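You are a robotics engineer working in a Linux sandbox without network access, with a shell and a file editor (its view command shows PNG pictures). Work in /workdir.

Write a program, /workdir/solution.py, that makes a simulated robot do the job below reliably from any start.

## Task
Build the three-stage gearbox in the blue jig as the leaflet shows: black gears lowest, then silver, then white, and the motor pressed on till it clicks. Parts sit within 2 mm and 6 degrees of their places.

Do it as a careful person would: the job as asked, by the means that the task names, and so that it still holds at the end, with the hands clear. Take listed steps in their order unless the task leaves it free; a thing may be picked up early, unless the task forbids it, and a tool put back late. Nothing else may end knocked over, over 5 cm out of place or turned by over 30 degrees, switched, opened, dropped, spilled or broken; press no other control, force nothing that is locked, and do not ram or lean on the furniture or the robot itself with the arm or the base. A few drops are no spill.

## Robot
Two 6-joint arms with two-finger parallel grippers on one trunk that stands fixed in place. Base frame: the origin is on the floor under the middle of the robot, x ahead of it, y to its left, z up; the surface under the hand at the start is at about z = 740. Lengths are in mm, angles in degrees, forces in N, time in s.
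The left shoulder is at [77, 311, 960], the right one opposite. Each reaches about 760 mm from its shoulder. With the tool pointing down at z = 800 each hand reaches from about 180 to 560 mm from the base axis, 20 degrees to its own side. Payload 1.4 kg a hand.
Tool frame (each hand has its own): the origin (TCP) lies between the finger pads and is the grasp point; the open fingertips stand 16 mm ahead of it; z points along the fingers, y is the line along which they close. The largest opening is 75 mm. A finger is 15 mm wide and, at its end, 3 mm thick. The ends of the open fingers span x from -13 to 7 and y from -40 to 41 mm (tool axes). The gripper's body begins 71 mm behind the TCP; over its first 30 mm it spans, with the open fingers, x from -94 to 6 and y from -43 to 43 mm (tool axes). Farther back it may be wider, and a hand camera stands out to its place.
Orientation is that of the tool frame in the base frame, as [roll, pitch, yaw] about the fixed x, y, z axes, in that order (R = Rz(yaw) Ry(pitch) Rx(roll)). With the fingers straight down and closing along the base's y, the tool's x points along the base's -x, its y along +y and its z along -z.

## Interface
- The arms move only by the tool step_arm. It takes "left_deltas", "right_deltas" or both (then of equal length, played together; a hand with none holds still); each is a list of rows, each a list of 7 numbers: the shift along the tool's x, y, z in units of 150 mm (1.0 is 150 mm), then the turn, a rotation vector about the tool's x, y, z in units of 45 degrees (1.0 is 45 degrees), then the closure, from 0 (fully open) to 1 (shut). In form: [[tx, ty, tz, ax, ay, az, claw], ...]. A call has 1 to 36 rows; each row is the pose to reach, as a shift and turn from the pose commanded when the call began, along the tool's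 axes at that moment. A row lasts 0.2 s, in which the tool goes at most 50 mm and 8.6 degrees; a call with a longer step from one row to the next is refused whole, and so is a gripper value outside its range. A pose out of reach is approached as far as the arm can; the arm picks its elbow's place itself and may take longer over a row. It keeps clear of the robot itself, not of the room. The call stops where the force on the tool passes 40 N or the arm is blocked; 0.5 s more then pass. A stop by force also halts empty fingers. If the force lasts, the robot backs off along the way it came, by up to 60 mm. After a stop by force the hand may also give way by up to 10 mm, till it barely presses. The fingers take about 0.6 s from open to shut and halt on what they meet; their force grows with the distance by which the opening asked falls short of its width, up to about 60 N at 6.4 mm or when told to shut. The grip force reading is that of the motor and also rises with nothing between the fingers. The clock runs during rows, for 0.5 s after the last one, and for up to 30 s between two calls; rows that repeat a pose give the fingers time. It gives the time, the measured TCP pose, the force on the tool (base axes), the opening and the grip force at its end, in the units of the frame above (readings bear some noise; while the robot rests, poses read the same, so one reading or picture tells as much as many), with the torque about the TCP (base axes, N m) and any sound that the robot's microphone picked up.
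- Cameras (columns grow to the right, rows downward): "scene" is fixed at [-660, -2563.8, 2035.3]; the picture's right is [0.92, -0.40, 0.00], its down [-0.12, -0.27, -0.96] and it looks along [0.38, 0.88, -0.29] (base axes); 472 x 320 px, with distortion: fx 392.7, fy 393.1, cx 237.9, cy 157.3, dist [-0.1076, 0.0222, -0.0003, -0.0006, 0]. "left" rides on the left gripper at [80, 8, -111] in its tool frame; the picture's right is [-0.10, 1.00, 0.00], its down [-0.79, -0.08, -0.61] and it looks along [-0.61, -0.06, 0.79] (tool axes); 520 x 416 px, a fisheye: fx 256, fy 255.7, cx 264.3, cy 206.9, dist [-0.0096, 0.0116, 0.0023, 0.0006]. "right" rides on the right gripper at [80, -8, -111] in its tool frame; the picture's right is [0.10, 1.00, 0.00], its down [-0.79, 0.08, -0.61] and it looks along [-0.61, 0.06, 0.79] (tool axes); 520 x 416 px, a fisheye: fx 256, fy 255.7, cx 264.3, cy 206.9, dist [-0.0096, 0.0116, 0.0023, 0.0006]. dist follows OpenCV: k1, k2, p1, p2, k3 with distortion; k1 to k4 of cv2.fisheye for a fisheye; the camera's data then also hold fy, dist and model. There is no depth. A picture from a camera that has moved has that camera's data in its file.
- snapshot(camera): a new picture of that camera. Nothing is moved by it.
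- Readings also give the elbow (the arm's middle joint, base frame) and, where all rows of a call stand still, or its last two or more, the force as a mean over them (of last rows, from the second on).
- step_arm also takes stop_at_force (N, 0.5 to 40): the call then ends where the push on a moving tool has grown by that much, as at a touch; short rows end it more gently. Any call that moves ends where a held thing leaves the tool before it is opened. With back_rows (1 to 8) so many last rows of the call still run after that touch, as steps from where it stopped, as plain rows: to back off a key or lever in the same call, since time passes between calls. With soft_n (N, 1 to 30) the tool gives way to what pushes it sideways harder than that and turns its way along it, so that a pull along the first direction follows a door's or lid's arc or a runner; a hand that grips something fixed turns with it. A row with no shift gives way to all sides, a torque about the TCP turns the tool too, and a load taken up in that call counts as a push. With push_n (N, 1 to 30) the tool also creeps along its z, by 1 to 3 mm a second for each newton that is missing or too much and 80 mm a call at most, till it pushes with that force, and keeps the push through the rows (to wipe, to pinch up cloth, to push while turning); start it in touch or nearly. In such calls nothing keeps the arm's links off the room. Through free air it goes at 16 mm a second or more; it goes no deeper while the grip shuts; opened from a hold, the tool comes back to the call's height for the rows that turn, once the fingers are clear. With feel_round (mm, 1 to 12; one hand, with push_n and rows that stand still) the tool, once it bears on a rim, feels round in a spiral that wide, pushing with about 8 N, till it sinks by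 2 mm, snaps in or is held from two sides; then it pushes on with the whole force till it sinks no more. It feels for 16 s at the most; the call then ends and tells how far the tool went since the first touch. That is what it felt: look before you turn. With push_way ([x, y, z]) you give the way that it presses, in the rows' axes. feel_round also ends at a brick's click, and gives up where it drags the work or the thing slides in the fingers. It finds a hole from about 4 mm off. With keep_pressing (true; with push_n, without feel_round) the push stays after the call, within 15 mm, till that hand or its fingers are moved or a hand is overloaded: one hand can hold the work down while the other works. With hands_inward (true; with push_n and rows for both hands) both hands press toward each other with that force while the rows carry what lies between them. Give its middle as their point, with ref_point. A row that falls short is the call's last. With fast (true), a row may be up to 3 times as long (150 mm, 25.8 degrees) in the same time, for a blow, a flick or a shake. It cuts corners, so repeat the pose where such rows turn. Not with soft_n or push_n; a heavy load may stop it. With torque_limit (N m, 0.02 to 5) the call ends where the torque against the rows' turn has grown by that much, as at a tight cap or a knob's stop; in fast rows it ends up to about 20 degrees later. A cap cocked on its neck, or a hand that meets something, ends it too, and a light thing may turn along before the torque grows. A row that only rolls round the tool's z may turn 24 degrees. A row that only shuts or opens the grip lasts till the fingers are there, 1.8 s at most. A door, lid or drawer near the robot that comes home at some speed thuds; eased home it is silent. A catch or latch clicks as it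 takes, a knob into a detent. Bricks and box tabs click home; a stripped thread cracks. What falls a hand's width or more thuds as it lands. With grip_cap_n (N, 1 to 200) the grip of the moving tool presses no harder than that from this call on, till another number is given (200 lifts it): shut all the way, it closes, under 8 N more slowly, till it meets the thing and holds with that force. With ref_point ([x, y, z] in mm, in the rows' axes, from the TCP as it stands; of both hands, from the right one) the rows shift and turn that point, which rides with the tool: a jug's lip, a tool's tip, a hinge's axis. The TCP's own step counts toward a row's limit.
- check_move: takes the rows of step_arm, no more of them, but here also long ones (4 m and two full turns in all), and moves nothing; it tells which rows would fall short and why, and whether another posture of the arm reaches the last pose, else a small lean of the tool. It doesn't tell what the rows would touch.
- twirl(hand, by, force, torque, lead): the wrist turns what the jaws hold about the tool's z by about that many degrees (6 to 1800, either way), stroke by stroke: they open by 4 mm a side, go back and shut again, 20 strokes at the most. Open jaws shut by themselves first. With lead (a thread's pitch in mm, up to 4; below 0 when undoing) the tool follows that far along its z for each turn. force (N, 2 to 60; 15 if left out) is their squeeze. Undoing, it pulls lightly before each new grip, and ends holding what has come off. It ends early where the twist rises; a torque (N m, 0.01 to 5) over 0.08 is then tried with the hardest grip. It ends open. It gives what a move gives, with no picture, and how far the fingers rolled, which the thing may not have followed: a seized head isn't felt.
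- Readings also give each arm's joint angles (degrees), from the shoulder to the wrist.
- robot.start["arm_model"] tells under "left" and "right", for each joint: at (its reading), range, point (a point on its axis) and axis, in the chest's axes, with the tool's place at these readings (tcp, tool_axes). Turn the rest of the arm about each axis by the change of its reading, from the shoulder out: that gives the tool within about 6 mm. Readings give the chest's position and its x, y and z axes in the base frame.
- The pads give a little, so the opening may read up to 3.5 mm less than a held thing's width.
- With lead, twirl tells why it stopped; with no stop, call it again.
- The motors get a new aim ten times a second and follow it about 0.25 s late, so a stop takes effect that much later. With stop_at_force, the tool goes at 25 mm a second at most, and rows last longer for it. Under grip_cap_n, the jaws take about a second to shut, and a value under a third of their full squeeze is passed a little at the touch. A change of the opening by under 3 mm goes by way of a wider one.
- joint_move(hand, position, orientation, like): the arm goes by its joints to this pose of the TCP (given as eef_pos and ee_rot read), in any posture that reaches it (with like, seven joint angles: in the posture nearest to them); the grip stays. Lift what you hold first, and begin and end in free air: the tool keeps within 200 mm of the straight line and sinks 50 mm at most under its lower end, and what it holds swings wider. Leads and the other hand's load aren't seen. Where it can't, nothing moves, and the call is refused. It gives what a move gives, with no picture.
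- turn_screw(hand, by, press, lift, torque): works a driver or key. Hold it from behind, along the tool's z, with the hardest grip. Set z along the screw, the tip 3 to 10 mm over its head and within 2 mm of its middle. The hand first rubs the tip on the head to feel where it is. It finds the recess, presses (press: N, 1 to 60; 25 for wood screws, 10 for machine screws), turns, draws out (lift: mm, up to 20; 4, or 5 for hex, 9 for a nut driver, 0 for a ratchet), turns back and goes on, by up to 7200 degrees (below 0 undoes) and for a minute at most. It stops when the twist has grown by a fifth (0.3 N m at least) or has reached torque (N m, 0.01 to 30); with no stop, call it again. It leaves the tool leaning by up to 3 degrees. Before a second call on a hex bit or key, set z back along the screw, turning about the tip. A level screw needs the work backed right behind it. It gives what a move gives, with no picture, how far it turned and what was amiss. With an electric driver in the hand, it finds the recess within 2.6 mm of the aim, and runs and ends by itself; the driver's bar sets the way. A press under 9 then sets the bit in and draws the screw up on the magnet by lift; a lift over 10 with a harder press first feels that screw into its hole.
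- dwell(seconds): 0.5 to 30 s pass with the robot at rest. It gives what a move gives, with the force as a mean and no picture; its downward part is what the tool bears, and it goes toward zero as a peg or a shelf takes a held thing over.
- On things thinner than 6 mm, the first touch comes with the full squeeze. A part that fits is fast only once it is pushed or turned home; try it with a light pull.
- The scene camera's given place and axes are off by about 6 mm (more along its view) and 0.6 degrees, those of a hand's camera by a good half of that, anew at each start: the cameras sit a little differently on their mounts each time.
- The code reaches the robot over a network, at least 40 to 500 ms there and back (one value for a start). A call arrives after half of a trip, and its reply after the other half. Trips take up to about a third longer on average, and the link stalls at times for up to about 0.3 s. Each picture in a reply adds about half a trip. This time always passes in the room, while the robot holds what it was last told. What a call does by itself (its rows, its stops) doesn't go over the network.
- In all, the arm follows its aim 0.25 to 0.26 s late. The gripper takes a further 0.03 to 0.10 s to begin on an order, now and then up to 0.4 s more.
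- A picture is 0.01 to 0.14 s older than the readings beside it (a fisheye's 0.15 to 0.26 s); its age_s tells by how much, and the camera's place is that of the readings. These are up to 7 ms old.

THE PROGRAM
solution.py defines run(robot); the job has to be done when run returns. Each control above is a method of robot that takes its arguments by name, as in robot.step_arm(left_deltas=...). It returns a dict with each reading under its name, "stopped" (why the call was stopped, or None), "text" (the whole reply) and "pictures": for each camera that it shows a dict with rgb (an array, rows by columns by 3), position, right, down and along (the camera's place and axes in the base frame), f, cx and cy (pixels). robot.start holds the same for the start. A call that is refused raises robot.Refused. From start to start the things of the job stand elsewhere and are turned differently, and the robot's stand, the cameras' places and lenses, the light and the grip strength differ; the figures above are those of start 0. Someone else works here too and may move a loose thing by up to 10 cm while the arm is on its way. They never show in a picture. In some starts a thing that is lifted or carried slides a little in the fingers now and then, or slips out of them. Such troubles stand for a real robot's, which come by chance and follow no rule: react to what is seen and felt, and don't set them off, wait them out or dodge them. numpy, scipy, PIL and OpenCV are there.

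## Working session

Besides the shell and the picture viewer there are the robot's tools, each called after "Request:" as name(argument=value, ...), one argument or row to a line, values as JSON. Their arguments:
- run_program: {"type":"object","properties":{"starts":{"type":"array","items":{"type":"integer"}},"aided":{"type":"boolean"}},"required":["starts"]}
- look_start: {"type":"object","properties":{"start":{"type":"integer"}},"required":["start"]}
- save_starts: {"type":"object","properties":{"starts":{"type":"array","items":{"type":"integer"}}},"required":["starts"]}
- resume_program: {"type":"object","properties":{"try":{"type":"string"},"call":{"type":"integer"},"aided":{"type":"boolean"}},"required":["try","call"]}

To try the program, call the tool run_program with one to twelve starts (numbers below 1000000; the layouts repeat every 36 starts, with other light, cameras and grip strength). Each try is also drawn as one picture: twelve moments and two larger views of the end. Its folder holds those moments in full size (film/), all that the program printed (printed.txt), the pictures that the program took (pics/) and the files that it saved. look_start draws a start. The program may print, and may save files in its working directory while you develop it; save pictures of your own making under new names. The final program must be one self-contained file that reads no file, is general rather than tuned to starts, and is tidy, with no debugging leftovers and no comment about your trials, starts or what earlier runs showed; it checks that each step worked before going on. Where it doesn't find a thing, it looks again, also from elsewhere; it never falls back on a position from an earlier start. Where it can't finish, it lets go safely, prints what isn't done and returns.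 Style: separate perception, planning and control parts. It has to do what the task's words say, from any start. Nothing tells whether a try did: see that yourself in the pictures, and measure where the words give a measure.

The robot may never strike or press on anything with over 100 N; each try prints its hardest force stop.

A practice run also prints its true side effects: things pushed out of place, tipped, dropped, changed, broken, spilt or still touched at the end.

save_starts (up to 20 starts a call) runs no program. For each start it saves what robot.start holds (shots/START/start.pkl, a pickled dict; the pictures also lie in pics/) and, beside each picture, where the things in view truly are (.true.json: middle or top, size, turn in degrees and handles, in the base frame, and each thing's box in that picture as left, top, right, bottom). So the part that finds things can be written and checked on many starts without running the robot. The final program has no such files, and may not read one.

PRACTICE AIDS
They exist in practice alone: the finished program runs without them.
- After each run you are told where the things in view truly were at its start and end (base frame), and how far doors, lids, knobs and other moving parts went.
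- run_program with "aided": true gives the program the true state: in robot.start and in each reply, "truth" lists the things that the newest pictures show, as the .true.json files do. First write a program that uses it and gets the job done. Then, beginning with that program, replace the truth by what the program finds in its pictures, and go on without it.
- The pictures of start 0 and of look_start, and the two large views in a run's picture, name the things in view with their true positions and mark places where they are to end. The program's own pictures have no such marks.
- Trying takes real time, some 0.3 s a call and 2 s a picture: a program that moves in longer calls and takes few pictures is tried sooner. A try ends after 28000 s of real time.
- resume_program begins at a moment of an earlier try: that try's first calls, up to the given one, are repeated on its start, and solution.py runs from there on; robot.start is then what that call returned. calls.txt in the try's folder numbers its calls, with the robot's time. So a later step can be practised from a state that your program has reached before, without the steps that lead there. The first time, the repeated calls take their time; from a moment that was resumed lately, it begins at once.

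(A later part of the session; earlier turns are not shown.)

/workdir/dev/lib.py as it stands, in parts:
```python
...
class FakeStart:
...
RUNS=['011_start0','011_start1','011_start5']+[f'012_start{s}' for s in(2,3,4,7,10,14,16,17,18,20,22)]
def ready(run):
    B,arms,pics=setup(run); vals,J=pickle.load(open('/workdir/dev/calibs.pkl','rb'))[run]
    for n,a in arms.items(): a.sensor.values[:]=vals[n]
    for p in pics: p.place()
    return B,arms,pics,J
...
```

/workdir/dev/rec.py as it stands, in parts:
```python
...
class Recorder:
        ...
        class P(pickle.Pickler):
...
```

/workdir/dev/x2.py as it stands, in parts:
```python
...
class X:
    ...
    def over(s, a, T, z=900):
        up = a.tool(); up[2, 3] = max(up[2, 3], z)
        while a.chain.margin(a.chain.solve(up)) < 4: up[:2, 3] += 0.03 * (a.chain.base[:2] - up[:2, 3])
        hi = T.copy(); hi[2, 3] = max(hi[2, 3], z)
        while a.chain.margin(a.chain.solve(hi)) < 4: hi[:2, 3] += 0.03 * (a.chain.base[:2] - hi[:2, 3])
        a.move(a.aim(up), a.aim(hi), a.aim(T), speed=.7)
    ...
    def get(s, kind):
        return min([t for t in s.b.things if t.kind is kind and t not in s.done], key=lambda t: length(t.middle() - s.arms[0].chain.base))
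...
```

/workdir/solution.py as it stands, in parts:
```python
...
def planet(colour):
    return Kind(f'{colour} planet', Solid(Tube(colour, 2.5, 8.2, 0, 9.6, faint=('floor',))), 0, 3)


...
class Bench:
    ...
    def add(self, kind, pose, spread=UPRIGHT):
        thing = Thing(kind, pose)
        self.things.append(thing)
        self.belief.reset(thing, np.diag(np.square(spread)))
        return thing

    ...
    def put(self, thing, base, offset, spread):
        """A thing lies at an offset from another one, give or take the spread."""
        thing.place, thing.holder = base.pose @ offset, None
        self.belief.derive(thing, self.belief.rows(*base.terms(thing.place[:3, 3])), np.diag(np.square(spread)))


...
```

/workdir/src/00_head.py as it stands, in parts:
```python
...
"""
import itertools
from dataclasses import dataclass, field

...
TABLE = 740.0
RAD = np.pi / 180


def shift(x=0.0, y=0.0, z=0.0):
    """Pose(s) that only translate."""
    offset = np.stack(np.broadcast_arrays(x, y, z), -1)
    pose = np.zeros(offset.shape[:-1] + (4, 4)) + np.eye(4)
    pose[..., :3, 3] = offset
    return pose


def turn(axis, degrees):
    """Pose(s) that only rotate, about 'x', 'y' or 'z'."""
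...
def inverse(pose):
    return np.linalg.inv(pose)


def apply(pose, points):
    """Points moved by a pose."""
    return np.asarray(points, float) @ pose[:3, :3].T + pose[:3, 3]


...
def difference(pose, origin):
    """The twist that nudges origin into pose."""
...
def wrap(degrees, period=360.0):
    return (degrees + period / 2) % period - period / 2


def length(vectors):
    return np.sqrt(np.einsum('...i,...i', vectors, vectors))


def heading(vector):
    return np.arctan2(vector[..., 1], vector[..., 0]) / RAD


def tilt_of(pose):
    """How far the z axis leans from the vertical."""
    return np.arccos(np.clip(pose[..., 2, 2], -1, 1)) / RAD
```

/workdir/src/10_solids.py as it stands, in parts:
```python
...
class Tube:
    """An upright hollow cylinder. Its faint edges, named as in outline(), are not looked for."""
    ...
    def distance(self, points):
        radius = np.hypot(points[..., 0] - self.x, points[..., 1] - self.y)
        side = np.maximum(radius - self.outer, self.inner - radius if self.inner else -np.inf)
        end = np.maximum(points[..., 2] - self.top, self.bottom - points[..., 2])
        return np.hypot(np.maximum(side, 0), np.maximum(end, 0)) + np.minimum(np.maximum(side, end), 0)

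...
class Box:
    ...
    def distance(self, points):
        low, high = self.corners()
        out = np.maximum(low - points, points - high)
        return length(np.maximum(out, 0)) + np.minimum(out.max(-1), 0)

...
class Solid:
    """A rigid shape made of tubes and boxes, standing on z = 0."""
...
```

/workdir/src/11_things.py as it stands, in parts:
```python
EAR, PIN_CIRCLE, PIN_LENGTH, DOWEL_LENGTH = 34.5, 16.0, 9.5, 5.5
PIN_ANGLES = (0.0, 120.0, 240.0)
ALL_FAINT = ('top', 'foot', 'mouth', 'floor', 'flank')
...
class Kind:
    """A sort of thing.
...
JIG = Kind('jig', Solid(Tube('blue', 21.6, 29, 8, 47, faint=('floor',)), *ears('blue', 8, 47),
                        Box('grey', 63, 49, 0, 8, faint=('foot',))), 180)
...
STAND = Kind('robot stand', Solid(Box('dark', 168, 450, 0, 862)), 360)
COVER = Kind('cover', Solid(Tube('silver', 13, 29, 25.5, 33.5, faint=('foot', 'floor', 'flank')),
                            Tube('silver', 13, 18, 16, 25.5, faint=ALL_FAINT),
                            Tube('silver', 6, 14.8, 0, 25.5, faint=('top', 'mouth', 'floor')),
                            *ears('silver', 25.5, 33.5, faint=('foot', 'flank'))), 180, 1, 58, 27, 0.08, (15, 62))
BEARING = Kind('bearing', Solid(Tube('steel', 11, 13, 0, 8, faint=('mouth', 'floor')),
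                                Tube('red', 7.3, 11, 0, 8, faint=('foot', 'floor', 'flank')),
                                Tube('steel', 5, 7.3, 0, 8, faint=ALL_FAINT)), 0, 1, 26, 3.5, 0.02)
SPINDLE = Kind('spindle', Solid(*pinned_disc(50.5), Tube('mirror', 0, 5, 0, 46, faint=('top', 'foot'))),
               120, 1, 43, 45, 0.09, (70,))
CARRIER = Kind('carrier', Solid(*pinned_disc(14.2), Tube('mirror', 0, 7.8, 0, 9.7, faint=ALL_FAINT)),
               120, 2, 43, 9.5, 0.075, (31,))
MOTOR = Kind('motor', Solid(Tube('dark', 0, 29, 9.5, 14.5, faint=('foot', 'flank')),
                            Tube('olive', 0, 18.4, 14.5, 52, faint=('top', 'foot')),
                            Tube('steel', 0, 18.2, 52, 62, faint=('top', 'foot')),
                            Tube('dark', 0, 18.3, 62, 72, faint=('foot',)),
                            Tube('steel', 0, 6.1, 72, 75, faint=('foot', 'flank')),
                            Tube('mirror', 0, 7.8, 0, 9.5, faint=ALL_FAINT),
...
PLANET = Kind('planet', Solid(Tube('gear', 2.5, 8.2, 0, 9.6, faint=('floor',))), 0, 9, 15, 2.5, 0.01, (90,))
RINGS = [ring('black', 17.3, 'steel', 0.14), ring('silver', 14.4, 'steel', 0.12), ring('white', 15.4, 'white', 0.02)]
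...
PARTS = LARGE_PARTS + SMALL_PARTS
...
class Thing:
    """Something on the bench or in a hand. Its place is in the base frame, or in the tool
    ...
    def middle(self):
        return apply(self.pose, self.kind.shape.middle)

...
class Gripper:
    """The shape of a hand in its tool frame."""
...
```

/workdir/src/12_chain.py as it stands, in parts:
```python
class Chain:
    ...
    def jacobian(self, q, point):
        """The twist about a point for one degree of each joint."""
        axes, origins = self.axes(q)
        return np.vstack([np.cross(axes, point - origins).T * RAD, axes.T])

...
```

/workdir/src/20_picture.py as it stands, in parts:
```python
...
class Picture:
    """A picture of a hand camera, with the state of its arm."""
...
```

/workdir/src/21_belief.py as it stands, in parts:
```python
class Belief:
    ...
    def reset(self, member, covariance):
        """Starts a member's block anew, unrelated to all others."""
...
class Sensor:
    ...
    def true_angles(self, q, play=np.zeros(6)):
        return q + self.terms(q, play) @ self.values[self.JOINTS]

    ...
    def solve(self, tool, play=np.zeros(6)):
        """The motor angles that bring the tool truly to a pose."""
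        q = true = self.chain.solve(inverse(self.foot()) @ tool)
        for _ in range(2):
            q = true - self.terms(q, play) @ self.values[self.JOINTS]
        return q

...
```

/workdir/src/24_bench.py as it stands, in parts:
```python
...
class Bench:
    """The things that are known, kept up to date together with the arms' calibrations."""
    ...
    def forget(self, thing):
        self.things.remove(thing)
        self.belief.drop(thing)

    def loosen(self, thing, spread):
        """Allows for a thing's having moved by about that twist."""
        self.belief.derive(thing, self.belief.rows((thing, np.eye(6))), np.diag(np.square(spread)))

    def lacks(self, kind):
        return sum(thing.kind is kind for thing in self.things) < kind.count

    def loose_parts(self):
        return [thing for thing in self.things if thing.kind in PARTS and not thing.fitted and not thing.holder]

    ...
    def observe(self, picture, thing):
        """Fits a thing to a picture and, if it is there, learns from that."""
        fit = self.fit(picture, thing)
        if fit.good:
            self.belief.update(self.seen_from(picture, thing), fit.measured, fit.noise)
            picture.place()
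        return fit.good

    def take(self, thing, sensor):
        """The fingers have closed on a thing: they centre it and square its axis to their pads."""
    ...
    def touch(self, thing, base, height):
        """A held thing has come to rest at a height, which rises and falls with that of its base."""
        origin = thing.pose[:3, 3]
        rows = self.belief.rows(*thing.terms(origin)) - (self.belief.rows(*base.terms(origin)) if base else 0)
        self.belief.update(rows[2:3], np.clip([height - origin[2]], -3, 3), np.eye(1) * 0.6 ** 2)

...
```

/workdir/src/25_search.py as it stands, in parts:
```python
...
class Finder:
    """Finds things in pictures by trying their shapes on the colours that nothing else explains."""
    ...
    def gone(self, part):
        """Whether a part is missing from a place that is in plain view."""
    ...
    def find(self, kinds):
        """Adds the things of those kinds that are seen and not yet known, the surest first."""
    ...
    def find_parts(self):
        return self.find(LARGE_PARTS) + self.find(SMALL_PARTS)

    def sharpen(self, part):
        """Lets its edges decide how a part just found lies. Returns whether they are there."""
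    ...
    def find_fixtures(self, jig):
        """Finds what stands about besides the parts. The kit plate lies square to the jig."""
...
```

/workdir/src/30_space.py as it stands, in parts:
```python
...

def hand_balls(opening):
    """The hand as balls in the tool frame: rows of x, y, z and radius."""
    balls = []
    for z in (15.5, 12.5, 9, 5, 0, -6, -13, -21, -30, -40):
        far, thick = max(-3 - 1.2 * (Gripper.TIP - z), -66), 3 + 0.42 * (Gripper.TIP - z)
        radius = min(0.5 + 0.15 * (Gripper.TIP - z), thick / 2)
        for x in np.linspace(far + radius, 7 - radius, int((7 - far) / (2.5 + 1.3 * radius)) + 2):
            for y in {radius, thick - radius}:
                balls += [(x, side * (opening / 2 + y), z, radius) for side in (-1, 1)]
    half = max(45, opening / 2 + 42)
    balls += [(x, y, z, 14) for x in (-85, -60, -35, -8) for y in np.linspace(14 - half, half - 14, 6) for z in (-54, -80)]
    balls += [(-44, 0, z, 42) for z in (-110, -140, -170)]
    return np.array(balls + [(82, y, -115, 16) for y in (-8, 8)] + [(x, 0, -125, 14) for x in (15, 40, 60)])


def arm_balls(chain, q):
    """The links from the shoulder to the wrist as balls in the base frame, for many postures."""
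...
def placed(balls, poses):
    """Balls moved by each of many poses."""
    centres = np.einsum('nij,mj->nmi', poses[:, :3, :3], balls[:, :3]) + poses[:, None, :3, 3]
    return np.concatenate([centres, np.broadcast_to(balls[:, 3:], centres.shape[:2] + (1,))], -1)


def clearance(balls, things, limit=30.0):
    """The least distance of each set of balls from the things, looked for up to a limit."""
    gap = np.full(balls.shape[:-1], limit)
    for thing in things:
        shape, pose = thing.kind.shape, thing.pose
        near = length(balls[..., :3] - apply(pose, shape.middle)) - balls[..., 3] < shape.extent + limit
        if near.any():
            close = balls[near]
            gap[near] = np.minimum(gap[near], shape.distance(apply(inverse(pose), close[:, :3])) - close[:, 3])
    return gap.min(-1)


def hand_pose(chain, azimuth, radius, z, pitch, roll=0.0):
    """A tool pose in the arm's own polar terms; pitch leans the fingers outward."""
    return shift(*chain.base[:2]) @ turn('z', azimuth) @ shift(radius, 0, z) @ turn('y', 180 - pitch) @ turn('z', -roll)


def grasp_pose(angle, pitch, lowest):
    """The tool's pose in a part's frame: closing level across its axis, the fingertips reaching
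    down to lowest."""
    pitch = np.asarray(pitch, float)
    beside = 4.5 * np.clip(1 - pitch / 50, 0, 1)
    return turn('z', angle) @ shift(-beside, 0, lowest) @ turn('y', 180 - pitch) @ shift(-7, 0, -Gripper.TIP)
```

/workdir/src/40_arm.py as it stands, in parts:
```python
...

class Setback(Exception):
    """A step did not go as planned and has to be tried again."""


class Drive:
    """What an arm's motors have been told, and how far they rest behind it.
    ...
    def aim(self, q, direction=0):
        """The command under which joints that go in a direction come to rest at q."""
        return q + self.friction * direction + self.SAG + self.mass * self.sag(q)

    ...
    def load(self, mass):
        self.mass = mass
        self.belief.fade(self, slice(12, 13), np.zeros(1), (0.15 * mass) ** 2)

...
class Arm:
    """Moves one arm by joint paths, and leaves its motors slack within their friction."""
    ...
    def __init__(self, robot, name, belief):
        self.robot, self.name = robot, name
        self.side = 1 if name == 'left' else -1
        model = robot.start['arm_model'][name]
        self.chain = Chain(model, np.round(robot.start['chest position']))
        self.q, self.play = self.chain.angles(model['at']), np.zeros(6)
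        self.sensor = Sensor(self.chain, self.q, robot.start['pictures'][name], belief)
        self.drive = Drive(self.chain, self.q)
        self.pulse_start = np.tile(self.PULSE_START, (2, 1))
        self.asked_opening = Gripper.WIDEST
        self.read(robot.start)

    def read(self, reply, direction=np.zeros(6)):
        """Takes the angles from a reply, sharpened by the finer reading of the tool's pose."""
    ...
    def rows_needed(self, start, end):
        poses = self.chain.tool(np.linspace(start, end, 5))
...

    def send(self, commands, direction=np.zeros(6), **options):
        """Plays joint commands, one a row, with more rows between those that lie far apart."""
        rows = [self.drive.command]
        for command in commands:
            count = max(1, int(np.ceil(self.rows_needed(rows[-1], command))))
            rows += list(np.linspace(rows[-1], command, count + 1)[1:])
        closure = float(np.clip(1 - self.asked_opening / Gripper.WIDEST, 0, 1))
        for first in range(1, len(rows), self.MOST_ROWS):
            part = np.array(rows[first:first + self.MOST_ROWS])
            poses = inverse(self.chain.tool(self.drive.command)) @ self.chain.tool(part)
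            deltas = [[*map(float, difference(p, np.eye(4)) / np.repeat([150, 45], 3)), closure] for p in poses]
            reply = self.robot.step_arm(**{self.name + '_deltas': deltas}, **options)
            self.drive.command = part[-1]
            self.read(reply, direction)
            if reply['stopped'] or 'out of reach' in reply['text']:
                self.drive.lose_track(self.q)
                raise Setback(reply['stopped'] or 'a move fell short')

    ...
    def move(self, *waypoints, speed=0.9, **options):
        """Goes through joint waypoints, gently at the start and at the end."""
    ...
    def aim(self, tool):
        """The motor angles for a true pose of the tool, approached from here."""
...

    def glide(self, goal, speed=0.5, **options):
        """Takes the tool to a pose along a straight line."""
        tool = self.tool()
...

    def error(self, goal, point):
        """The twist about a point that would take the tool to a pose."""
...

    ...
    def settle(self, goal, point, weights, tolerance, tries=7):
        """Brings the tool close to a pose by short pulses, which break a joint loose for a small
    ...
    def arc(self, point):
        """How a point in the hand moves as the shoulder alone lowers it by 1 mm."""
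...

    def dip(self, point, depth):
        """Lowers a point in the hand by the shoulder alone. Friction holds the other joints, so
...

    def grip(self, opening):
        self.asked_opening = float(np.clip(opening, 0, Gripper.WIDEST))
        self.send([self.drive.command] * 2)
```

View /workdir/view/a.png

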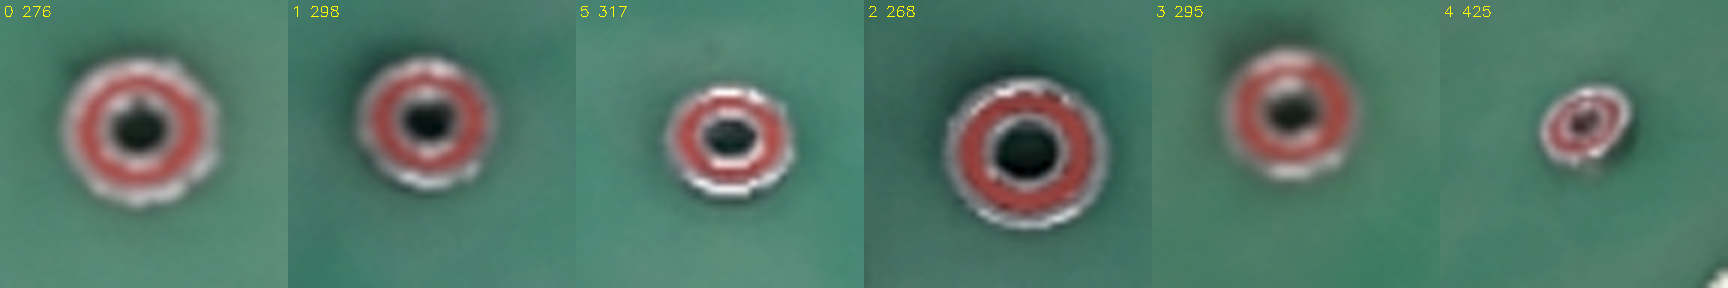

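```bash
cd /workdir; python3 - <<'EOF'
def sub(f,a,b):
    s=open(f).read(); assert s.count(a)==1,(f,a,s.count(a)); open(f,'w').write(s.replace(a,b))
sub('src/11_things.py','''BEARING = Kind('bearing', Solid(Tube('steel', 11, 13, 0, 8, faint=('mouth', 'floor')),
                                Tube('red', 7.3, 11, 0, 8, faint=('foot', 'floor', 'flank')),
                                Tube('steel', 5, 7.3, 0, 8, faint=ALL_FAINT)), 0, 1, 26, 3.5, 0.02)''','''BEARING = Kind('bearing', Solid(Tube('silver', 11, 13, 7.2, 8, faint=('foot', 'mouth', 'floor', 'flank')),
                                Tube('red', 7.3, 11, 7.2, 8, faint=('foot', 'floor', 'flank')),
                                Tube('silver', 5, 7.3, 7.2, 8, faint=('top', 'foot', 'floor', 'flank')),
                                Tube('mirror', 5, 13, 0, 7.2, faint=ALL_FAINT)), 0, 1, 26, 3.5, 0.02)''')
sub('src/30_space.py','''    beside = 4.5 * np.clip(1 - pitch / 50, 0, 1)
    return turn('z', angle) @ shift(-beside, 0, lowest) @''','''    beside = 4.5 * np.clip(1 - pitch / 50, 0, 1)
    raised = 10 * np.sin(np.maximum(-pitch, 0) * RAD)
    return turn('z', angle) @ shift(-beside, 0, lowest + raised) @''')
sub('src/30_space.py','''def hand_balls(opening):''','''@functools.lru_cache(None)
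def hand_balls(opening):''')
sub('src/00_head.py','import itertools\n','import functools\nimport itertools\n')
sub('src/30_space.py','''    """The least distance of each set of balls from the things, looked for up to a limit."""
    gap = np.full(balls.shape[:-1], limit)
    for thing in things:
        shape, pose = thing.kind.shape, thing.pose
        near = length(balls[..., :3] - apply(pose, shape.middle)) - balls[..., 3] < shape.extent + limit
        if near.any():
            close = balls[near]
            gap[near] = np.minimum(gap[near], shape.distance(apply(inverse(pose), close[:, :3])) - close[:, 3])
    return gap.min(-1)
''','''    """The least distance of each set of balls from the table and the things, up to a limit."""
    flat = balls.reshape(-1, 4)
    gap = np.minimum(flat[:, 2] - flat[:, 3] - TABLE, limit)
    low, high = flat[:, :3].min(0) - flat[:, 3].max() - limit, flat[:, :3].max(0) + flat[:, 3].max() + limit
    for thing in things:
        shape, pose = thing.kind.shape, thing.pose
        rims = apply(pose, shape.rims)
        if (rims.max(0) > low).all() and (rims.min(0) < high).all():
            outside = np.maximum(rims.min(0) - flat[:, :3], flat[:, :3] - rims.max(0))
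            near = np.maximum(np.maximum(outside[:, 0], outside[:, 1]), outside[:, 2]) - flat[:, 3] < gap
            gap[near] = np.minimum(gap[near], shape.distance(apply(inverse(pose), flat[near, :3])) - flat[near, 3])
    return gap.reshape(balls.shape[:-1]).min(-1)
''')
sub('src/30_space.py','''    centres = np.einsum('nij,mj->nmi', poses[:, :3, :3], balls[:, :3]) + poses[:, None, :3, 3]
''','''    centres = balls[:, :3] @ poses[:, :3, :3].transpose(0, 2, 1) + poses[:, None, :3, 3]
''')
sub('src/40_arm.py','''class Setback(Exception):
    """A step did not go as planned and has to be tried again."""


''','')
sub('src/00_head.py','''RAD = np.pi / 180

''','''RAD = np.pi / 180


class Setback(Exception):
    """A step did not go as planned and has to be tried again."""

''')
sub('src/40_arm.py','''    def grip(self''','''    def press(self, point, force):
        """Presses a point in the hand straight down with a force, and lets off again."""
        torque = -force * self.chain.jacobian(self.q, point)[2] / RAD / 1000
        start = self.drive.aim(self.q, np.eye(6)[1])
        lead = torque / Drive.STIFFNESS / RAD
        self.send([start + lead * share for share in (.3, .6, .85, 1, 1, 1)])
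        self.send([self.drive.aim(self.q)])

    def grip(self''')
sub('src/40_arm.py','''            reply = self.robot.step_arm(**{self.name + '_deltas': deltas}, **options)
''','''            reply = self.robot.step_arm(**{self.name + '_deltas': deltas}, **options)
            self.clicked |= 'click' in reply['text']
''')
sub('src/40_arm.py','''        self.asked_opening = Gripper.WIDEST
''','''        self.asked_opening, self.clicked = Gripper.WIDEST, False
''')
EOF
cat > src/31_planner.py <<'EOF'


@dataclass
class Plan:
    """Which arm takes a part, the tool's pose in the part's frame, and the pose at which the
    part is to be set down for a better grip, if it is."""
    cost: float
    arm: object
    grasp: np.ndarray
    relay: np.ndarray = None


class Planner:
    """Rates hand poses by reach, posture and clearance, and chooses grasps and routes by that."""
    ANGLES, PITCHES = np.arange(0, 360, 10), np.array([-10, 0, 8, 15, 22, 29, 36, 42, 47, 51])
    PICK_GAP, RELEASE_GAP = 14, 8
    OUT_OF_QUESTION = 150

    def __init__(self, bench, arms):
        self.bench, self.arms = bench, arms
        self.grasps = {kind: grasp_pose(*np.meshgrid(self.ANGLES, self.PITCHES), kind.grip_height) for kind in PARTS}
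        self.fouling = {kind: self.fouls(kind) for kind in PARTS}

    def fouls(self, kind):
        """The cost of each grasp for coming near the part itself elsewhere than at the pads."""
        grasps = shift(z=TABLE + 100) @ self.grasps[kind]
        balls = placed(hand_balls(kind.width + 8), grasps.reshape(-1, 4, 4))
        gap = clearance(balls, [Thing(kind, shift(z=TABLE + 100))], 4).reshape(grasps.shape[:2])
        return np.where(gap > 1.5, (4 - gap) ** 2 / 2, np.inf)

    def obstacles(self, but=None):
        return [thing for thing in self.bench.things if thing is not but and not thing.holder] + [Thing(STAND, np.eye(4))]

    def posture_costs(self, tools, precise):
        """The cost of tool poses for each arm. Fitting a part wants a bent elbow and a steep view."""
        costs = []
        for arm in self.arms:
            foot = inverse(arm.sensor.foot())
            q, above = arm.chain.solve(foot @ tools), arm.chain.solve(foot @ shift(z=45) @ tools)
            margin = np.minimum(arm.chain.margin(q), arm.chain.margin(above))
            lean = 180 - tilt_of(tools)
            cost = (q[..., 4] / 30) ** 2 + (q[..., 5] / 65) ** 2 + (np.maximum(22 - margin, 0) / 5) ** 2
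            cost += (np.maximum(lean - 38, 0) / 8) ** 2 + (np.maximum(30 - q[..., 2], 0) / 8) ** 2
            if precise:
                cost += ((lean - 10) / 11) ** 2 + (np.maximum(48 - q[..., 2], 0) / 8) ** 2
            costs.append(np.where(margin > 4, cost, np.inf))
        return np.array(costs)

    def costs(self, tools, part, opening, precise=False):
        """The cost of tool poses for each arm, with the fingers that far open."""
        costs = self.posture_costs(tools, precise)
        worth = costs.min(0) < min(costs.min() + 60, np.inf)
        crowding = np.full(worth.shape, np.inf)
        if worth.any():
            balls = placed(hand_balls(min(opening, Gripper.WIDEST)), tools[worth])
            gap = clearance(balls, self.obstacles(part), 2)
            wanted = np.clip(1.5 + 0.3 * (Gripper.TIP - hand_balls(0)[:, 2]), 0, 8)
            padded = placed(hand_balls(min(opening, Gripper.WIDEST)), shift(z=4) @ tools[worth])
            padded[..., 3] += wanted + 3
            crowding[worth] = (clearance(padded, self.obstacles(part), 0) / 2.5) ** 2 + 6 * np.maximum(1 - gap, 0) ** 2
        return costs + crowding

    @staticmethod
    def best_turn(kind, costs):
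        """For each grasp angle, the least cost over the turns that leave the part looking the same."""
        return np.min([np.roll(costs, -k, -1) for k in range(0, 36, int(kind.period) // 10 or 1)], 0)

    def plan(self, part, goal, relays=0):
        """The best way to take a part to a goal pose; each relay so far makes another dearer."""
        kind, grasps = part.kind, self.grasps[part.kind]
        pick = self.costs(part.pose @ grasps, part, kind.width + self.PICK_GAP) + self.fouling[kind]
        pick += np.array([length(part.pose[:3, 3] - arm.tool()[:3, 3]) > 120 for arm in self.arms])[:, None, None]
        fit = self.best_turn(kind, self.costs(goal @ grasps, part, kind.width + self.RELEASE_GAP, True) + self.fouling[kind])
        plans = [self.cheapest(kind, pick + fit)]
        detour = (12 if kind in (SPINDLE, MOTOR) else 6) * (1 + 2 * relays)
        if plans[0].cost > pick.min() + fit.min() + detour:
            plans += self.relays(part, self.best_turn(kind, pick), pick, fit, detour)
        best = min(plans, key=lambda plan: plan.cost)
        if not best.cost < self.OUT_OF_QUESTION:
            raise Setback(f'no grasp reaches the {kind.name}')
        return best

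    def cheapest(self, kind, costs, relay=None):
        arm, pitch, angle = np.unravel_index(costs.argmin(), costs.shape)
        return Plan(costs.min(), self.arms[arm], self.grasps[kind][pitch, angle], relay)

    def free_spots(self, part):
        """Places on the bare mat with room for a part."""
        spots = np.dstack(np.mgrid[260:680:40, -400:401:40]).reshape(-1, 2)
        balls = np.c_[spots, np.full(len(spots), TABLE + 10), np.zeros(len(spots))]
        room = np.min([other.kind.shape.distance(apply(inverse(other.pose), balls[:, :3] - (0, 0, 8)))
                       for other in self.obstacles(part)], 0)
        return spots[np.minimum(room, self.bench.table.margin(spots) - 30) > part.kind.shape.radius + 22]

    def relays(self, part, any_pick, pick, fit, detour):
        """Plans that set the part down where another grasp, or the other arm, can take over."""
        kind, grasps = part.kind, self.grasps[part.kind]
        rolled = (np.arange(36)[:, None] + np.arange(36)) % 36

        def plan_for(spot, there):
            there = there[..., rolled].transpose(2, 0, 1, 3)
            totals = (there + pick).min((1, 2, 3)) + (there + fit).min((1, 2, 3))
            yaw = totals.argmin()
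            plan = self.cheapest(kind, there[yaw] + pick, spot @ turn('z', self.ANGLES[yaw]))
            plan.cost = totals[yaw] + detour
            return plan

        spots = [shift(*spot, TABLE) for spot in self.free_spots(part)]
        spots.sort(key=lambda spot: plan_for(spot, self.posture_costs(spot @ grasps, False)).cost)
        return [plan_for(spot, self.costs(spot @ grasps, part, kind.width + self.PICK_GAP)) for spot in spots[:6]]

    def best_pose(self, arm, part, goal):
        """Of the poses at which the held part looks as at the goal, the one that suits its arm."""
        poses = goal @ turn('z', np.arange(0, 360, part.kind.period or 10))
        costs = self.costs(poses @ inverse(part.place), part, part.kind.width + self.RELEASE_GAP, True)[self.arms.index(arm)]
        if not costs.min() < self.OUT_OF_QUESTION:
            raise Setback(f'the {part.kind.name} lies badly in the hand')
        return poses[costs.argmin()]

    def view(self, arm, point, distance, roll=0, pitch=10, off_axis=10):
        """A posture whose camera sees a point from a distance, at an angle off the tool's axis."""
        for lean in range(pitch, pitch + 45, 5):
            tool = turn('z', heading(point - arm.chain.base)) @ turn('y', 180 - lean) @ turn('z', -roll)
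            seen = arm.sensor.mount[:3, 3] + distance * turn('y', -off_axis)[:3, 2]
            tool = shift(*point) @ tool @ shift(*-seen)
            q = arm.chain.solve(tool)
            if arm.chain.margin(q) > 8 and tool[2, 3] > TABLE + 110 and self.gaps(arm, [q, q])[0].min() > 25:
                return q
        return None

    def gaps(self, arm, postures):
        """The clearance of an arm and its load along a joint path, and the tool's travel along it."""
        true = [arm.sensor.true_angles(q) for q in postures]
        path = np.vstack([np.linspace(a, b, int(3 * arm.rows_needed(a, b)) + 2) for a, b in zip(true, true[1:])])
        tools = arm.sensor.foot() @ arm.chain.tool(path)
        balls = [hand_balls(round(max(arm.opening, arm.asked_opening)))]
        for part in self.bench.things:
            if part.holder is arm.sensor:
                balls.append(np.pad(apply(part.place, part.kind.shape.rims[::2]), ((0, 0), (0, 1))))
        obstacles = self.obstacles()
        gaps = np.minimum(clearance(placed(np.vstack(balls), tools), obstacles), clearance(arm_balls(arm.chain, path), obstacles))
        return gaps, np.r_[0, np.cumsum(length(np.diff(tools[:, :3, 3], axis=0)))]

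    @staticmethod
    def lifted(arm, q, height, back):
        """A posture with the tool at a height and drawn back toward the shoulder; None if there is none."""
        tool = arm.chain.tool(q)
        outward = (tool[:3, 3] - arm.chain.base) * (1, 1, 0)
        for further in range(0, 120, 10):
            q = arm.chain.solve(shift(*(-(back + further) * outward / length(outward))[:2], height - tool[2, 3]) @ tool)
            if arm.chain.margin(q) > 6:
                return q
        return None

    def route(self, arm, goal):
        """Joint waypoints to a posture that keep clear of everything; the ends may lie close to things."""
        top = arm.chain.tool(np.array([arm.q, goal]))[:, 2, 3].max()
        routes = [[goal]] + [[self.lifted(arm, q, top + lift, back) for q in (arm.q, goal)] + [goal]
                             for lift, back in ((0, 0), (30, 0), (60, 0), (100, 0), (60, 60), (140, 30), (120, 110), (200, 60))]
        options = []
        for waypoints in routes:
            waypoints = [q for q in waypoints if q is not None]
            gaps, travel = self.gaps(arm, [arm.q] + waypoints)
            wanted = np.minimum(np.minimum(gaps[0] + 0.2 * travel, gaps[-1] + 0.2 * (travel[-1] - travel)) - 2, 26)
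            options.append((np.max(wanted - gaps), waypoints))
            if options[-1][0] <= 0:
                break
        lack, waypoints = min(options, key=lambda option: option[0])
        if lack > 18:
            raise Setback('there is no clear way for the arm')
        return waypoints
EOF
cat > src/50_job.py <<'EOF'


# ================================================================ the job

@dataclass
class Seat:
    """Where a part belongs, as an offset from the jig or from a part fitted before.

    Coming down, the part meets a pin, a bore or a dowel at each of the entry heights. Once let
    go it may lie beside its place by the play, a twist.
    """
    name: str
    kind: Kind
    base: Thing
    offset: np.ndarray
    entries: tuple
    play: tuple
    colour: str = None

    @property
    def pose(self):
        return self.base.pose @ self.offset


class Scout:
    """Takes the arms' cameras round the bench."""
    SURVEY = [(0, 310, 0), (-36, 330, 0), (-38, 500, 15), (-10, 500, 15), (20, 500, 15), (36, 310, 0)]
    JIG_VIEWS = [(240, 0, 10, 10), (220, 55, 15, 15), (200, 30, 30, 20), (220, -30, 30, 10), (230, -55, 10, 25), (250, 0, 0, 35)]

    def __init__(self, bench, arms, planner):
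        self.bench, self.arms, self.planner = bench, arms, planner

    def park(self, arm):
        goal = arm.chain.solve(hand_pose(arm.chain, 65 * arm.side, 330, 980, 0))
        if abs(arm.q - goal).max() > 5:
            arm.move(*self.planner.route(arm, goal))

    def go(self, arm, q):
        """Takes an arm to a posture, with the other arm out of the way."""
        self.park(self.arms[arm is self.arms[0]])
        arm.move(*self.planner.route(arm, q), rest=2)

    def pictures(self, arm, postures):
        for q in postures:
            if q is not None:
                self.go(arm, q)
                yield arm.picture()

    def survey(self, arm, variant):
        """Pictures of the bench on an arm's side; each variant shows it from other places."""
        swing, roll = 12 * (variant % 3 - (variant % 3 == 2) * 3), 25 * (variant % 2)
        poses = [hand_pose(arm.chain, (azimuth + swing) * arm.side, radius, TABLE + 190, pitch, roll)
                 for azimuth, radius, pitch in self.SURVEY]
        return list(self.pictures(arm, map(arm.chain.solve, poses)))

    def calibrate(self, arm, jig):
        """Learns an arm's errors, and the jig's place, from views of the jig all round."""
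        views = (self.planner.view(arm, jig.middle() + (0, 0, 10), *view) for view in self.JIG_VIEWS)
        return sum(self.bench.observe(picture, jig) for picture in self.pictures(arm, views)) >= 3

    def find_jig(self, pictures):
        """Picks the jig from the pictures one by one, as the cameras do not agree yet."""
        options = []
        for picture in pictures:
            finder = Finder(self.bench, [picture])
            for jig in finder.find([JIG]):
                options.append((finder.adopted[jig].density * finder.adopted[jig].gain, jig.pose))
                self.bench.forget(jig)
        if not options:
            return None
        pose = max(options, key=lambda option: option[0])[1]
        yaw = 90 + wrap(heading(pose[:3, 0]) - 90, 180)
        return self.bench.add(Thing(JIG, shift(*pose[:2, 3], TABLE) @ turn('z', yaw)), [15, 15, .1, .03, .03, 7])

    def explore(self):
        """Finds the jig, calibrates both arms on it, and finds everything else."""
        for variant in range(3):
            pictures = [picture for arm in self.arms for picture in self.survey(arm, variant)]
            jig = self.find_jig(pictures)
            if jig and all(self.calibrate(arm, jig) for arm in self.arms[::-1]):
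                finder = Finder(self.bench, pictures)
                finder.find_fixtures(jig)
                finder.find_parts()
                return jig
            if jig:
                self.bench.forget(jig)
        raise Setback('the jig is not to be found')

    def look_round(self, point, found):
        """Looks round a point from two sides, till found() holds."""
        arm = min(self.arms, key=lambda arm: length(point - arm.chain.base) - 60 * (length(point - arm.tool()[:3, 3]) < 200))
        point = np.r_[point[:2], TABLE]
        for picture in self.pictures(arm, (self.planner.view(arm, point, 290, roll, 5, 5) for roll in (0, 60, -60))):
            Finder(self.bench, [picture]).find_parts()
            if found():
                return

    def look_everywhere(self, variant):
        pictures = [picture for arm in self.arms for picture in self.survey(arm, variant)]
        for part in self.bench.loose_parts():
            self.bench.forget(part)
        Finder(self.bench, pictures).find_parts()


class Fitter:
    """Takes parts from the bench and fits them, one at a time."""
    TRIES, HOVER, SINK = 8, 4.0, 5.0
    PROBES = [(0, 0), (0, 0), (-1.6, 0), (1.6, 0), (0, 1.6), (0, -1.6)]

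    def __init__(self, bench, planner, scout, jig):
        self.bench, self.planner, self.scout = bench, planner, scout
        self.stack = [jig]
        self.arm = self.held = self.last_seen = None
        self.surveys = 0

    def fit(self, seat):
        """Fits a part to its seat, trying again after each setback."""
        for _ in range(self.TRIES):
            try:
                if not self.held:
                    self.fetch(seat)
                return self.insert(seat)
            except Setback as setback:
                print(f'{seat.name}: {setback}')
                self.recover()
        raise Setback(f'the {seat.name} could not be fitted')

    def recover(self):
        """Backs the working hand off, and notes whether it still holds its part."""
        arm = self.arm
        if self.held and arm.opening < self.held.kind.width - 4:
            self.last_seen = self.held.middle()
            self.bench.forget(self.held)
            self.held = None
            arm.drive.load(0)
        if arm and arm.tool()[2, 3] < TABLE + 190:
            with contextlib.suppress(Setback):
                self.rise(35)

    def rise(self, height, speed=0.25):
        self.arm.glide(shift(z=height) @ self.arm.tool(), speed)

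    def candidates(self, seat):
        def suits(part):
            colour = min(PLANET_SHADES, key=lambda name: abs(PLANET_SHADES[name] - part.shade))
            return part.kind is seat.kind and seat.colour in (None, colour)
        return list(filter(suits, self.bench.loose_parts()))

    def choose(self, seat):
        """The loose part for a seat; if none is known, it is looked for."""
        if not self.candidates(seat) and self.last_seen is not None:
            self.scout.look_round(self.last_seen, lambda: self.candidates(seat))
        if not self.candidates(seat):
            self.surveys += 1
            self.scout.look_everywhere(self.surveys)
        if not self.candidates(seat):
            raise Setback('it is not to be found')
        near = self.arm.tool()[:3, 3] if self.arm else seat.pose[:3, 3]
        return min(self.candidates(seat), key=lambda part: length(part.middle() - near))

    def fetch(self, seat):
        """Ends with the part for a seat in a hand, gripped in a way that suits the seat."""
        relays, part, looked = 0, None, False
        for _ in range(10):
            if part not in self.candidates(seat):
                part, looked = self.choose(seat), False
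            plan = self.planner.plan(part, seat.pose, relays)
            above = shift(z=max(42, part.kind.shape.height - part.kind.grip_height + 22)) @ part.pose @ plan.grasp
            way = difference(above, plan.arm.tool())
            self.arm = plan.arm
            self.arm.asked_opening = min(part.kind.width + Planner.PICK_GAP, Gripper.WIDEST)
            if not looked or length(way[:3]) > 12 or length(way[3:]) > 12:
                self.scout.go(self.arm, self.arm.aim(above))
            if not looked or length(way[:3]) > 60:
                part, looked = self.inspect(part), True
                continue
            self.pick(part, plan.grasp)
            if plan.relay is None:
                return
            self.set_down(plan.relay)
            relays, looked = relays + 1, False
        raise Setback('it could not be taken')

    def inspect(self, part):
        """Finds a part anew from close by. Returns it, or None if it has gone."""
        self.last_seen = part.middle()
        self.bench.forget(part)
        finder = Finder(self.bench, [self.arm.picture()])
        for found in sorted(finder.find([part.kind]), key=lambda thing: length(thing.middle() - self.last_seen)):
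            if length(found.middle() - self.last_seen) < 25:
                if finder.sharpen(found):
                    return found
                self.bench.forget(found)
        return None

    def pick(self, part, grasp):
        arm, kind = self.arm, part.kind
        weights = np.diag([1, 1, .8, .25, .25, .15])
        arm.glide(shift(z=2) @ part.pose @ grasp, 0.18, rest=2)
        arm.settle(part.pose @ grasp, part.middle(), weights, 1.5, 2)
        if not self.bench.observe(arm.picture(), part):
            raise Setback('it is not between the fingers')
        arm.settle(part.pose @ grasp, part.middle(), weights, 1.3, 4)
        arm.grip(kind.width - 6.5)
        if not -3.5 < arm.opening - kind.width < 2:
            arm.grip(kind.width + Planner.PICK_GAP)
            raise Setback('the fingers did not close on it')
        self.bench.take(part, arm.sensor)
        self.held = part
        arm.drive.load(kind.mass)
        self.rise(45 if kind is SPINDLE else 30)

    def let_go(self, gap):
        part, self.held = self.held, None
        part.place, part.holder = part.pose, None
        self.arm.drive.load(0)
        self.arm.grip(part.kind.width + gap)

    def set_down(self, pose):
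        """Stands the held part on the mat."""
        arm, part = self.arm, self.held
        self.scout.go(arm, arm.aim(shift(z=25) @ pose @ inverse(part.place)))
        self.check_grip(arm.picture())
        hover = shift(z=self.HOVER + 1) @ pose @ inverse(part.place)
        arm.glide(hover, 0.12)
        arm.settle(hover, part.pose[:3, 3], np.diag([.2, .2, .25, .8, .8, .1]), 1.2, 4)
        arm.dip(part.pose[:3, 3], part.pose[2, 3] - TABLE + self.SINK)
        self.let_go(Planner.PICK_GAP)
        part.place = shift(*part.pose[:2, 3], TABLE) @ turn('z', heading(part.pose[:3, 0]))
        self.bench.belief.reset(part, np.diag(Bench.UPRIGHT ** 2))
        self.rise(part.kind.shape.height - part.kind.grip_height + 20)

    def check_grip(self, picture):
        """Finds the held part in a picture; it may have slid in the fingers."""
        if not self.bench.observe(picture, self.held):
            self.bench.loosen(self.held, [4, .2, 4, .5, 8, .5])
            if not self.bench.observe(picture, self.held):
                raise Setback('it is not seen in the hand')

    def look_at_stack(self):
        picture = self.arm.picture()
        housing = [thing for thing in self.stack[1:] if thing.kind.period == 180]
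        discs = [thing for thing in self.stack if thing.kind.period == 120]
        for thing in self.stack[:1] + housing[-1:] + discs[-1:]:
            self.bench.observe(picture, thing)
        return picture

    def insert(self, seat):
        arm, part = self.arm, self.held
        seat = replace(seat, offset=inverse(seat.base.pose) @ self.planner.best_pose(arm, part, seat.pose))
        top = max(apply(thing.pose, thing.kind.shape.rims)[:, 2].max() for thing in self.stack)
        self.scout.go(arm, arm.aim(self.tool_over(seat, top - seat.pose[2, 3] + 12)))
        self.check_grip(self.look_at_stack())
        for entry in seat.entries:
            self.enter(seat, entry)
        arm.glide(self.tool_over(seat, -1), 0.06, free=False)
        if self.height(seat) > 2:
            arm.press(self.tip(), 8)
        if part.kind is MOTOR:
            self.click_on(seat)
        self.let_go(Planner.RELEASE_GAP)
        self.bench.put(part, seat.base, seat.offset, seat.play)
        self.stack.append(part)
        self.rise(part.kind.shape.height - part.kind.grip_height + 22)
        self.check_seat(part, seat)
        return part

    def tool_over(self, seat, height, aside=(0, 0)):
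        """The tool's pose that holds the part at a height over its seat."""
        return shift(*aside, height) @ seat.pose @ inverse(self.held.place)

    def height(self, seat):
        return self.held.pose[2, 3] - seat.pose[2, 3]

    def tip(self):
        """The middle of the held part's face that meets the stack."""
        return apply(self.held.pose, (0, 0, {COVER: 25, MOTOR: 5}.get(self.held.kind, 0)))

    def hover(self, seat, entry, aside):
        """Brings the held part onto the shoulder's arc through an entry."""
        arm, kind = self.arm, self.held.kind
        tilt = 0.15 + kind.shape.radius / 150
        for tries in (4, 5):
            slope = arm.arc(self.tip())
            goal = shift(*-self.HOVER * slope) @ self.tool_over(seat, entry, aside)
            if length(arm.error(goal, self.tip())[:3]) > 5:
                arm.glide(goal, 0.12)
            weights = np.diag([1, 1, .15, tilt, tilt, {0: .02, 120: .3, 180: .6}[kind.period]])
            weights[:2, 2] = slope[:2]
            arm.settle(goal, self.tip(), weights, 0.45, tries)
            if tries == 4 and entry == seat.entries[0]:
                self.check_grip(self.look_at_stack())

    def enter(self, seat, entry):
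        """Lowers the held part past an entry. If it stays on top, it is tried a little aside."""
        arm = self.arm
        outward = turn('z', heading(self.tip() - arm.chain.base))[:2, :2]
        for probe in self.PROBES:
            self.hover(seat, entry, outward @ probe)
            arm.dip(self.tip(), self.height(seat) - entry + self.SINK)
            if self.height(seat) > entry - 2.5:
                arm.press(self.tip(), 5)
            if self.height(seat) < entry - 2.5:
                return
            self.bench.touch(self.held, seat.base, seat.pose[2, 3] + entry - 0.4)
            self.bench.loosen(seat.base, [.3, .3, 0, 0, 0, 1.5 * (seat.base.kind.period == 120)])
            self.rise(7, 0.1)
        raise Setback('it does not go in')

    def click_on(self, seat):
        self.arm.clicked = False
        for force in (12, 20, 30, 38):
            self.arm.press(self.tip(), force)
            if self.arm.clicked:
                return

    def check_seat(self, part, seat):
        picture = self.look_at_stack()
        fit = self.bench.fit(picture, part, [0, 0, 3, 3, 3, 0])


def build(fitter, jig):
    """The leaflet's steps, in their order. One pin of each disc points away from the robot."""
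    snug, pins = (.3, .3, .3, .3, .3, .5), turn('z', -90)
    housing = fitter.fit(Seat('cover', COVER, jig, shift(z=22), (5.5,), snug))
    fitter.fit(Seat('bearing', BEARING, housing, shift(z=29), (5,), snug))
    disc = fitter.fit(Seat('spindle', SPINDLE, housing, shift(z=-9) @ pins, (46,), (.3, .3, .3, .3, .3, 3)))
    for colour, ring, ring_height, planet_height in zip(PLANET_SHADES, RINGS, (34, 18, 15), (64, 79, 94)):
        if colour != 'black':
            disc = fitter.fit(Seat('carrier', CARRIER, jig, shift(z=planet_height - 14.5) @ pins, (9,), (1, 1, .3, .3, .3, 3)))
        for angle in PIN_ANGLES:
            offset = turn('z', angle) @ shift(PIN_CIRCLE, 0, disc.kind.shape.height - PIN_LENGTH + 1.3)
            fitter.fit(Seat(f'{colour} planet', PLANET, disc, offset, (PIN_LENGTH,), (.4, .4, .3, .3, .3, 1), colour))
        over_planets = TABLE + planet_height + 9.5 - housing.pose[2, 3] - ring_height
        housing = fitter.fit(Seat(ring.name, ring, housing, shift(z=ring_height), (over_planets, 5.5), snug))
    fitter.fit(Seat('motor', MOTOR, housing, shift(z=6), (8.5,), snug))


def run(robot):
    bench = Bench()
    arms = [Arm(robot, name, bench.belief) for name in ('right', 'left')]
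    planner = Planner(bench, arms)
    scout = Scout(bench, arms, planner)
    jig = scout.explore()
    build(Fitter(bench, planner, scout, jig), jig)
    for arm in arms:
        scout.park(arm)
EOF
python3 - <<'EOF'
def sub(f,a,b):
    s=open(f).read(); assert s.count(a)==1,(f,a,s.count(a)); open(f,'w').write(s.replace(a,b))
sub('/workdir/src/00_head.py','import functools\n','import contextlib\nimport functools\n')
sub('/workdir/src/00_head.py','dataclass, field','dataclass, replace')
EOF
cd dev; cat > p1.py <<'EOF'
from d1 import *
cv2.setNumThreads(1)
def go(r):
    B,arms,pics,J=ready(r); S=[p for i,p in enumerate(p for p in pics if p.tag=='survey') if i%7]; out=[]
    b0=Bench(); a0=[Arm(FakeStart(load(r)[0]),n,b0.belief) for n in('right','left')]; st,log,notes=load(r); byname={a.name:a for a in a0}
    S0=[Picture(log[n[2]][2]['pictures'][n[1]],byname[n[1]].sensor,n[3],n[4]) for n in notes if n[0]=='survey']; S0=[p for i,p in enumerate(S0) if i%7]
    t0=time.time(); j=Scout(b0,a0,None).find_jig(S0); out.append('jig %s %.1fs'%(difference(j.pose,J)[[0,1,5]].round(),time.time()-t0))
    b=Bench(); b.belief=B; B.covariance*=.02; jig=b.add(Thing(JIG,J),[.1]*6); f=Finder(b,S); f.find_fixtures(jig); f.find_parts()
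    t0=time.time(); P=Planner(b,[arms['right'],arms['left']]); 
    for kind,z in [(COVER,22),(BEARING,51),(SPINDLE,13),(PLANET,64),(RINGS[0],56),(CARRIER,64.5),(RINGS[1],74),(RINGS[2],89),(MOTOR,95)]:
        for t in [t for t in b.things if t.kind is kind]:
            try:
                p=P.plan(t,J@shift(z=z)@turn('z',-90*(kind.period==120))); out.append('%s:%s%.0f/%.0f%s'%(kind.name[:2],p.arm.name[0],180-tilt_of(p.grasp),p.cost,'*' if p.relay is not None else ''))
            except Setback as e: out.append(kind.name[:2]+':FAIL')
    print(r[9:],J[:2,3].round(),'%.0fs'%(time.time()-t0),[k.name for k in PARTS if b.lacks(k)],' '.join(out),flush=True)
from multiprocessing import Pool
with Pool(2) as P: P.map(go,sys.argv[1:] or RUNS,1)
EOF
python3 p1.py
```

```text
1 [ 426. -150.] 3s [] jig [  6.   8. -10.] 2.5s co:l47/12* be:r8/1 sp:r8/1 pl:r8/2 pl:r8/2 pl:r8/2 pl:r8/2 pl:r8/2 pl:r8/2 pl:r8/2 pl:r8/2 pl:r36/7 bl:r15/2 ca:r15/1 ca:r8/2 si:r8/2 wh:r42/11* mo:r29/4
0 [476.  -0.] 3s ['planet'] jig [ 4. -7. 10.] 2.5s co:l36/8 be:r22/2 sp:l15/1 pl:l15/2 pl:r22/3 pl:l15/2 pl:r22/3 pl:r22/3 pl:l15/2 pl:r42/9* pl:r29/5 bl:l15/3 ca:l15/2 ca:l15/2 si:r22/4 wh:r22/2 mo:l29/4
5 [ 526. -100.] 2s [] jig [ 10.  18. -10.] 2.3s co:l36/8 be:r22/2 sp:r29/6 pl:r15/2 pl:r15/2 pl:r15/2 pl:r15/2 pl:r15/2 pl:r15/2 pl:r15/2 pl:FAIL pl:FAIL bl:r15/2 ca:l15/7* ca:r29/4 si:r15/1 wh:r15/2 mo:l42/12
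2 [ 475. -100.] 3s [] jig [ -1.  17. -10.] 2.0s co:l29/6 be:r8/1 sp:r22/2 pl:r8/2 pl:r8/2 pl:r22/3 pl:r15/2 pl:r22/3 pl:r8/2 pl:r36/7 pl:r42/8* pl:r42/8* bl:r8/2 ca:r8/1 ca:r8/1 si:r8/2 wh:r15/2 mo:l36/7
3 [526.   1.] 2s ['planet'] jig [ 8.  7. 10.] 1.6s co:l29/4 be:r22/3 sp:l29/4 pl:r22/4 pl:r29/5 pl:r22/4 pl:r22/4 pl:r22/4 pl:r36/7 pl:r29/5 pl:r36/7 bl:r22/4 ca:l29/4 ca:l29/4 si:r22/5 wh:r29/4 mo:l29/5
4 [425.  50.] 2s ['planet'] jig [ 29. -32.  10.] 1.9s co:l8/1 be:r36/7 sp:l22/2 pl:r15/2 pl:l8/2 pl:l8/2 pl:r15/2 pl:r15/3 pl:l8/2 pl:r22/3 pl:l29/4 bl:l8/2 ca:l8/1 ca:l8/1 si:r15/2 wh:r15/3 mo:l15/1
7 [526. -50.] 3s ['planet'] jig [  1. -10. -10.] 1.7s co:l36/8 be:r29/4 sp:l47/16 pl:r22/3 pl:r29/4 pl:r36/7 pl:r47/12* pl:r22/3 pl:r22/3 pl:r22/3 pl:r36/7 bl:r22/2 ca:r29/4 ca:l36/9 si:r36/7 wh:r22/3 mo:r29/5
10 [426.  -0.] 3s [] jig [  6. -15. -10.] 1.8s co:l8/2 be:r8/1 sp:l8/1 pl:l15/2 pl:r15/2 pl:r15/2 pl:r15/2 pl:r15/2 pl:l10/6 pl:l8/2 pl:r22/3 pl:l8/2 bl:r8/3 ca:l8/1 ca:l15/1 si:r15/2 wh:r15/1 mo:l15/3
14 [ 476. -150.] 3s [] jig [ 1. -3. 10.] 1.7s co:r8/2 be:r8/1 sp:r15/1 pl:r8/2 pl:r29/4 pl:r22/3 pl:r8/3 pl:r8/2 pl:r22/3 pl:r29/5 pl:r22/3 pl:r51/13* bl:r8/1 ca:r8/1 ca:r8/1 si:r8/2 wh:r8/2 mo:l42/10
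16 [475.  51.] 3s [] jig [-0. -5. 10.] 2.2s co:l22/2 be:r22/4 sp:l15/1 pl:l15/2 pl:l29/4 pl:l15/2 pl:l15/2 pl:r29/4 pl:r29/4 pl:l15/2 pl:l15/2 pl:l22/3 bl:l29/4 ca:l15/1 ca:l15/1 si:r29/4 wh:r42/13* mo:l15/2
18 [ 527. -100.] 3s [] jig [  0.  13. -10.] 1.8s co:r29/5 be:r15/1 sp:l51/20* pl:r15/2 pl:r15/2 pl:r15/2 pl:r15/2 pl:r15/2 pl:r15/2 pl:r15/2 pl:r15/2 pl:l0/9* bl:r15/2 ca:r29/4 ca:r29/4 si:r36/7 wh:r15/2 mo:l42/10
17 [476.  51.] 4s [] jig [-13.  -7. -10.] 2.0s co:FAIL be:r22/4 sp:l36/7 pl:l42/10* pl:r22/5 pl:r22/4 pl:r36/7 pl:l15/2 pl:r22/4 pl:r22/4 pl:l15/2 pl:r42/8* bl:l15/2 ca:l15/2 ca:l15/2 si:l22/3 wh:r29/5 mo:l22/4
22 [475.  50.] 2s [] jig [ 7. 15. 10.] 1.7s co:l15/1 be:r22/2 sp:l15/1 pl:l15/2 pl:r22/3 pl:r22/3 pl:r22/3 pl:l15/2 pl:r22/3 pl:r22/3 pl:l15/2 pl:r22/3 bl:l15/1 ca:l29/5 ca:l15/1 si:r22/3 wh:l15/2 mo:l22/3
20 [426.  51.] 3s [] jig [-1.  6. 10.] 2.9s co:l15/2 be:r15/1 sp:l15/1 pl:l15/2 pl:l8/2 pl:r15/2 pl:r15/2 pl:r15/2 pl:r15/2 pl:r29/4 pl:r36/8 pl:r15/3 bl:l8/1 ca:r15/1 ca:l8/1 si:l0/7 wh:r15/2 mo:l15/2
```

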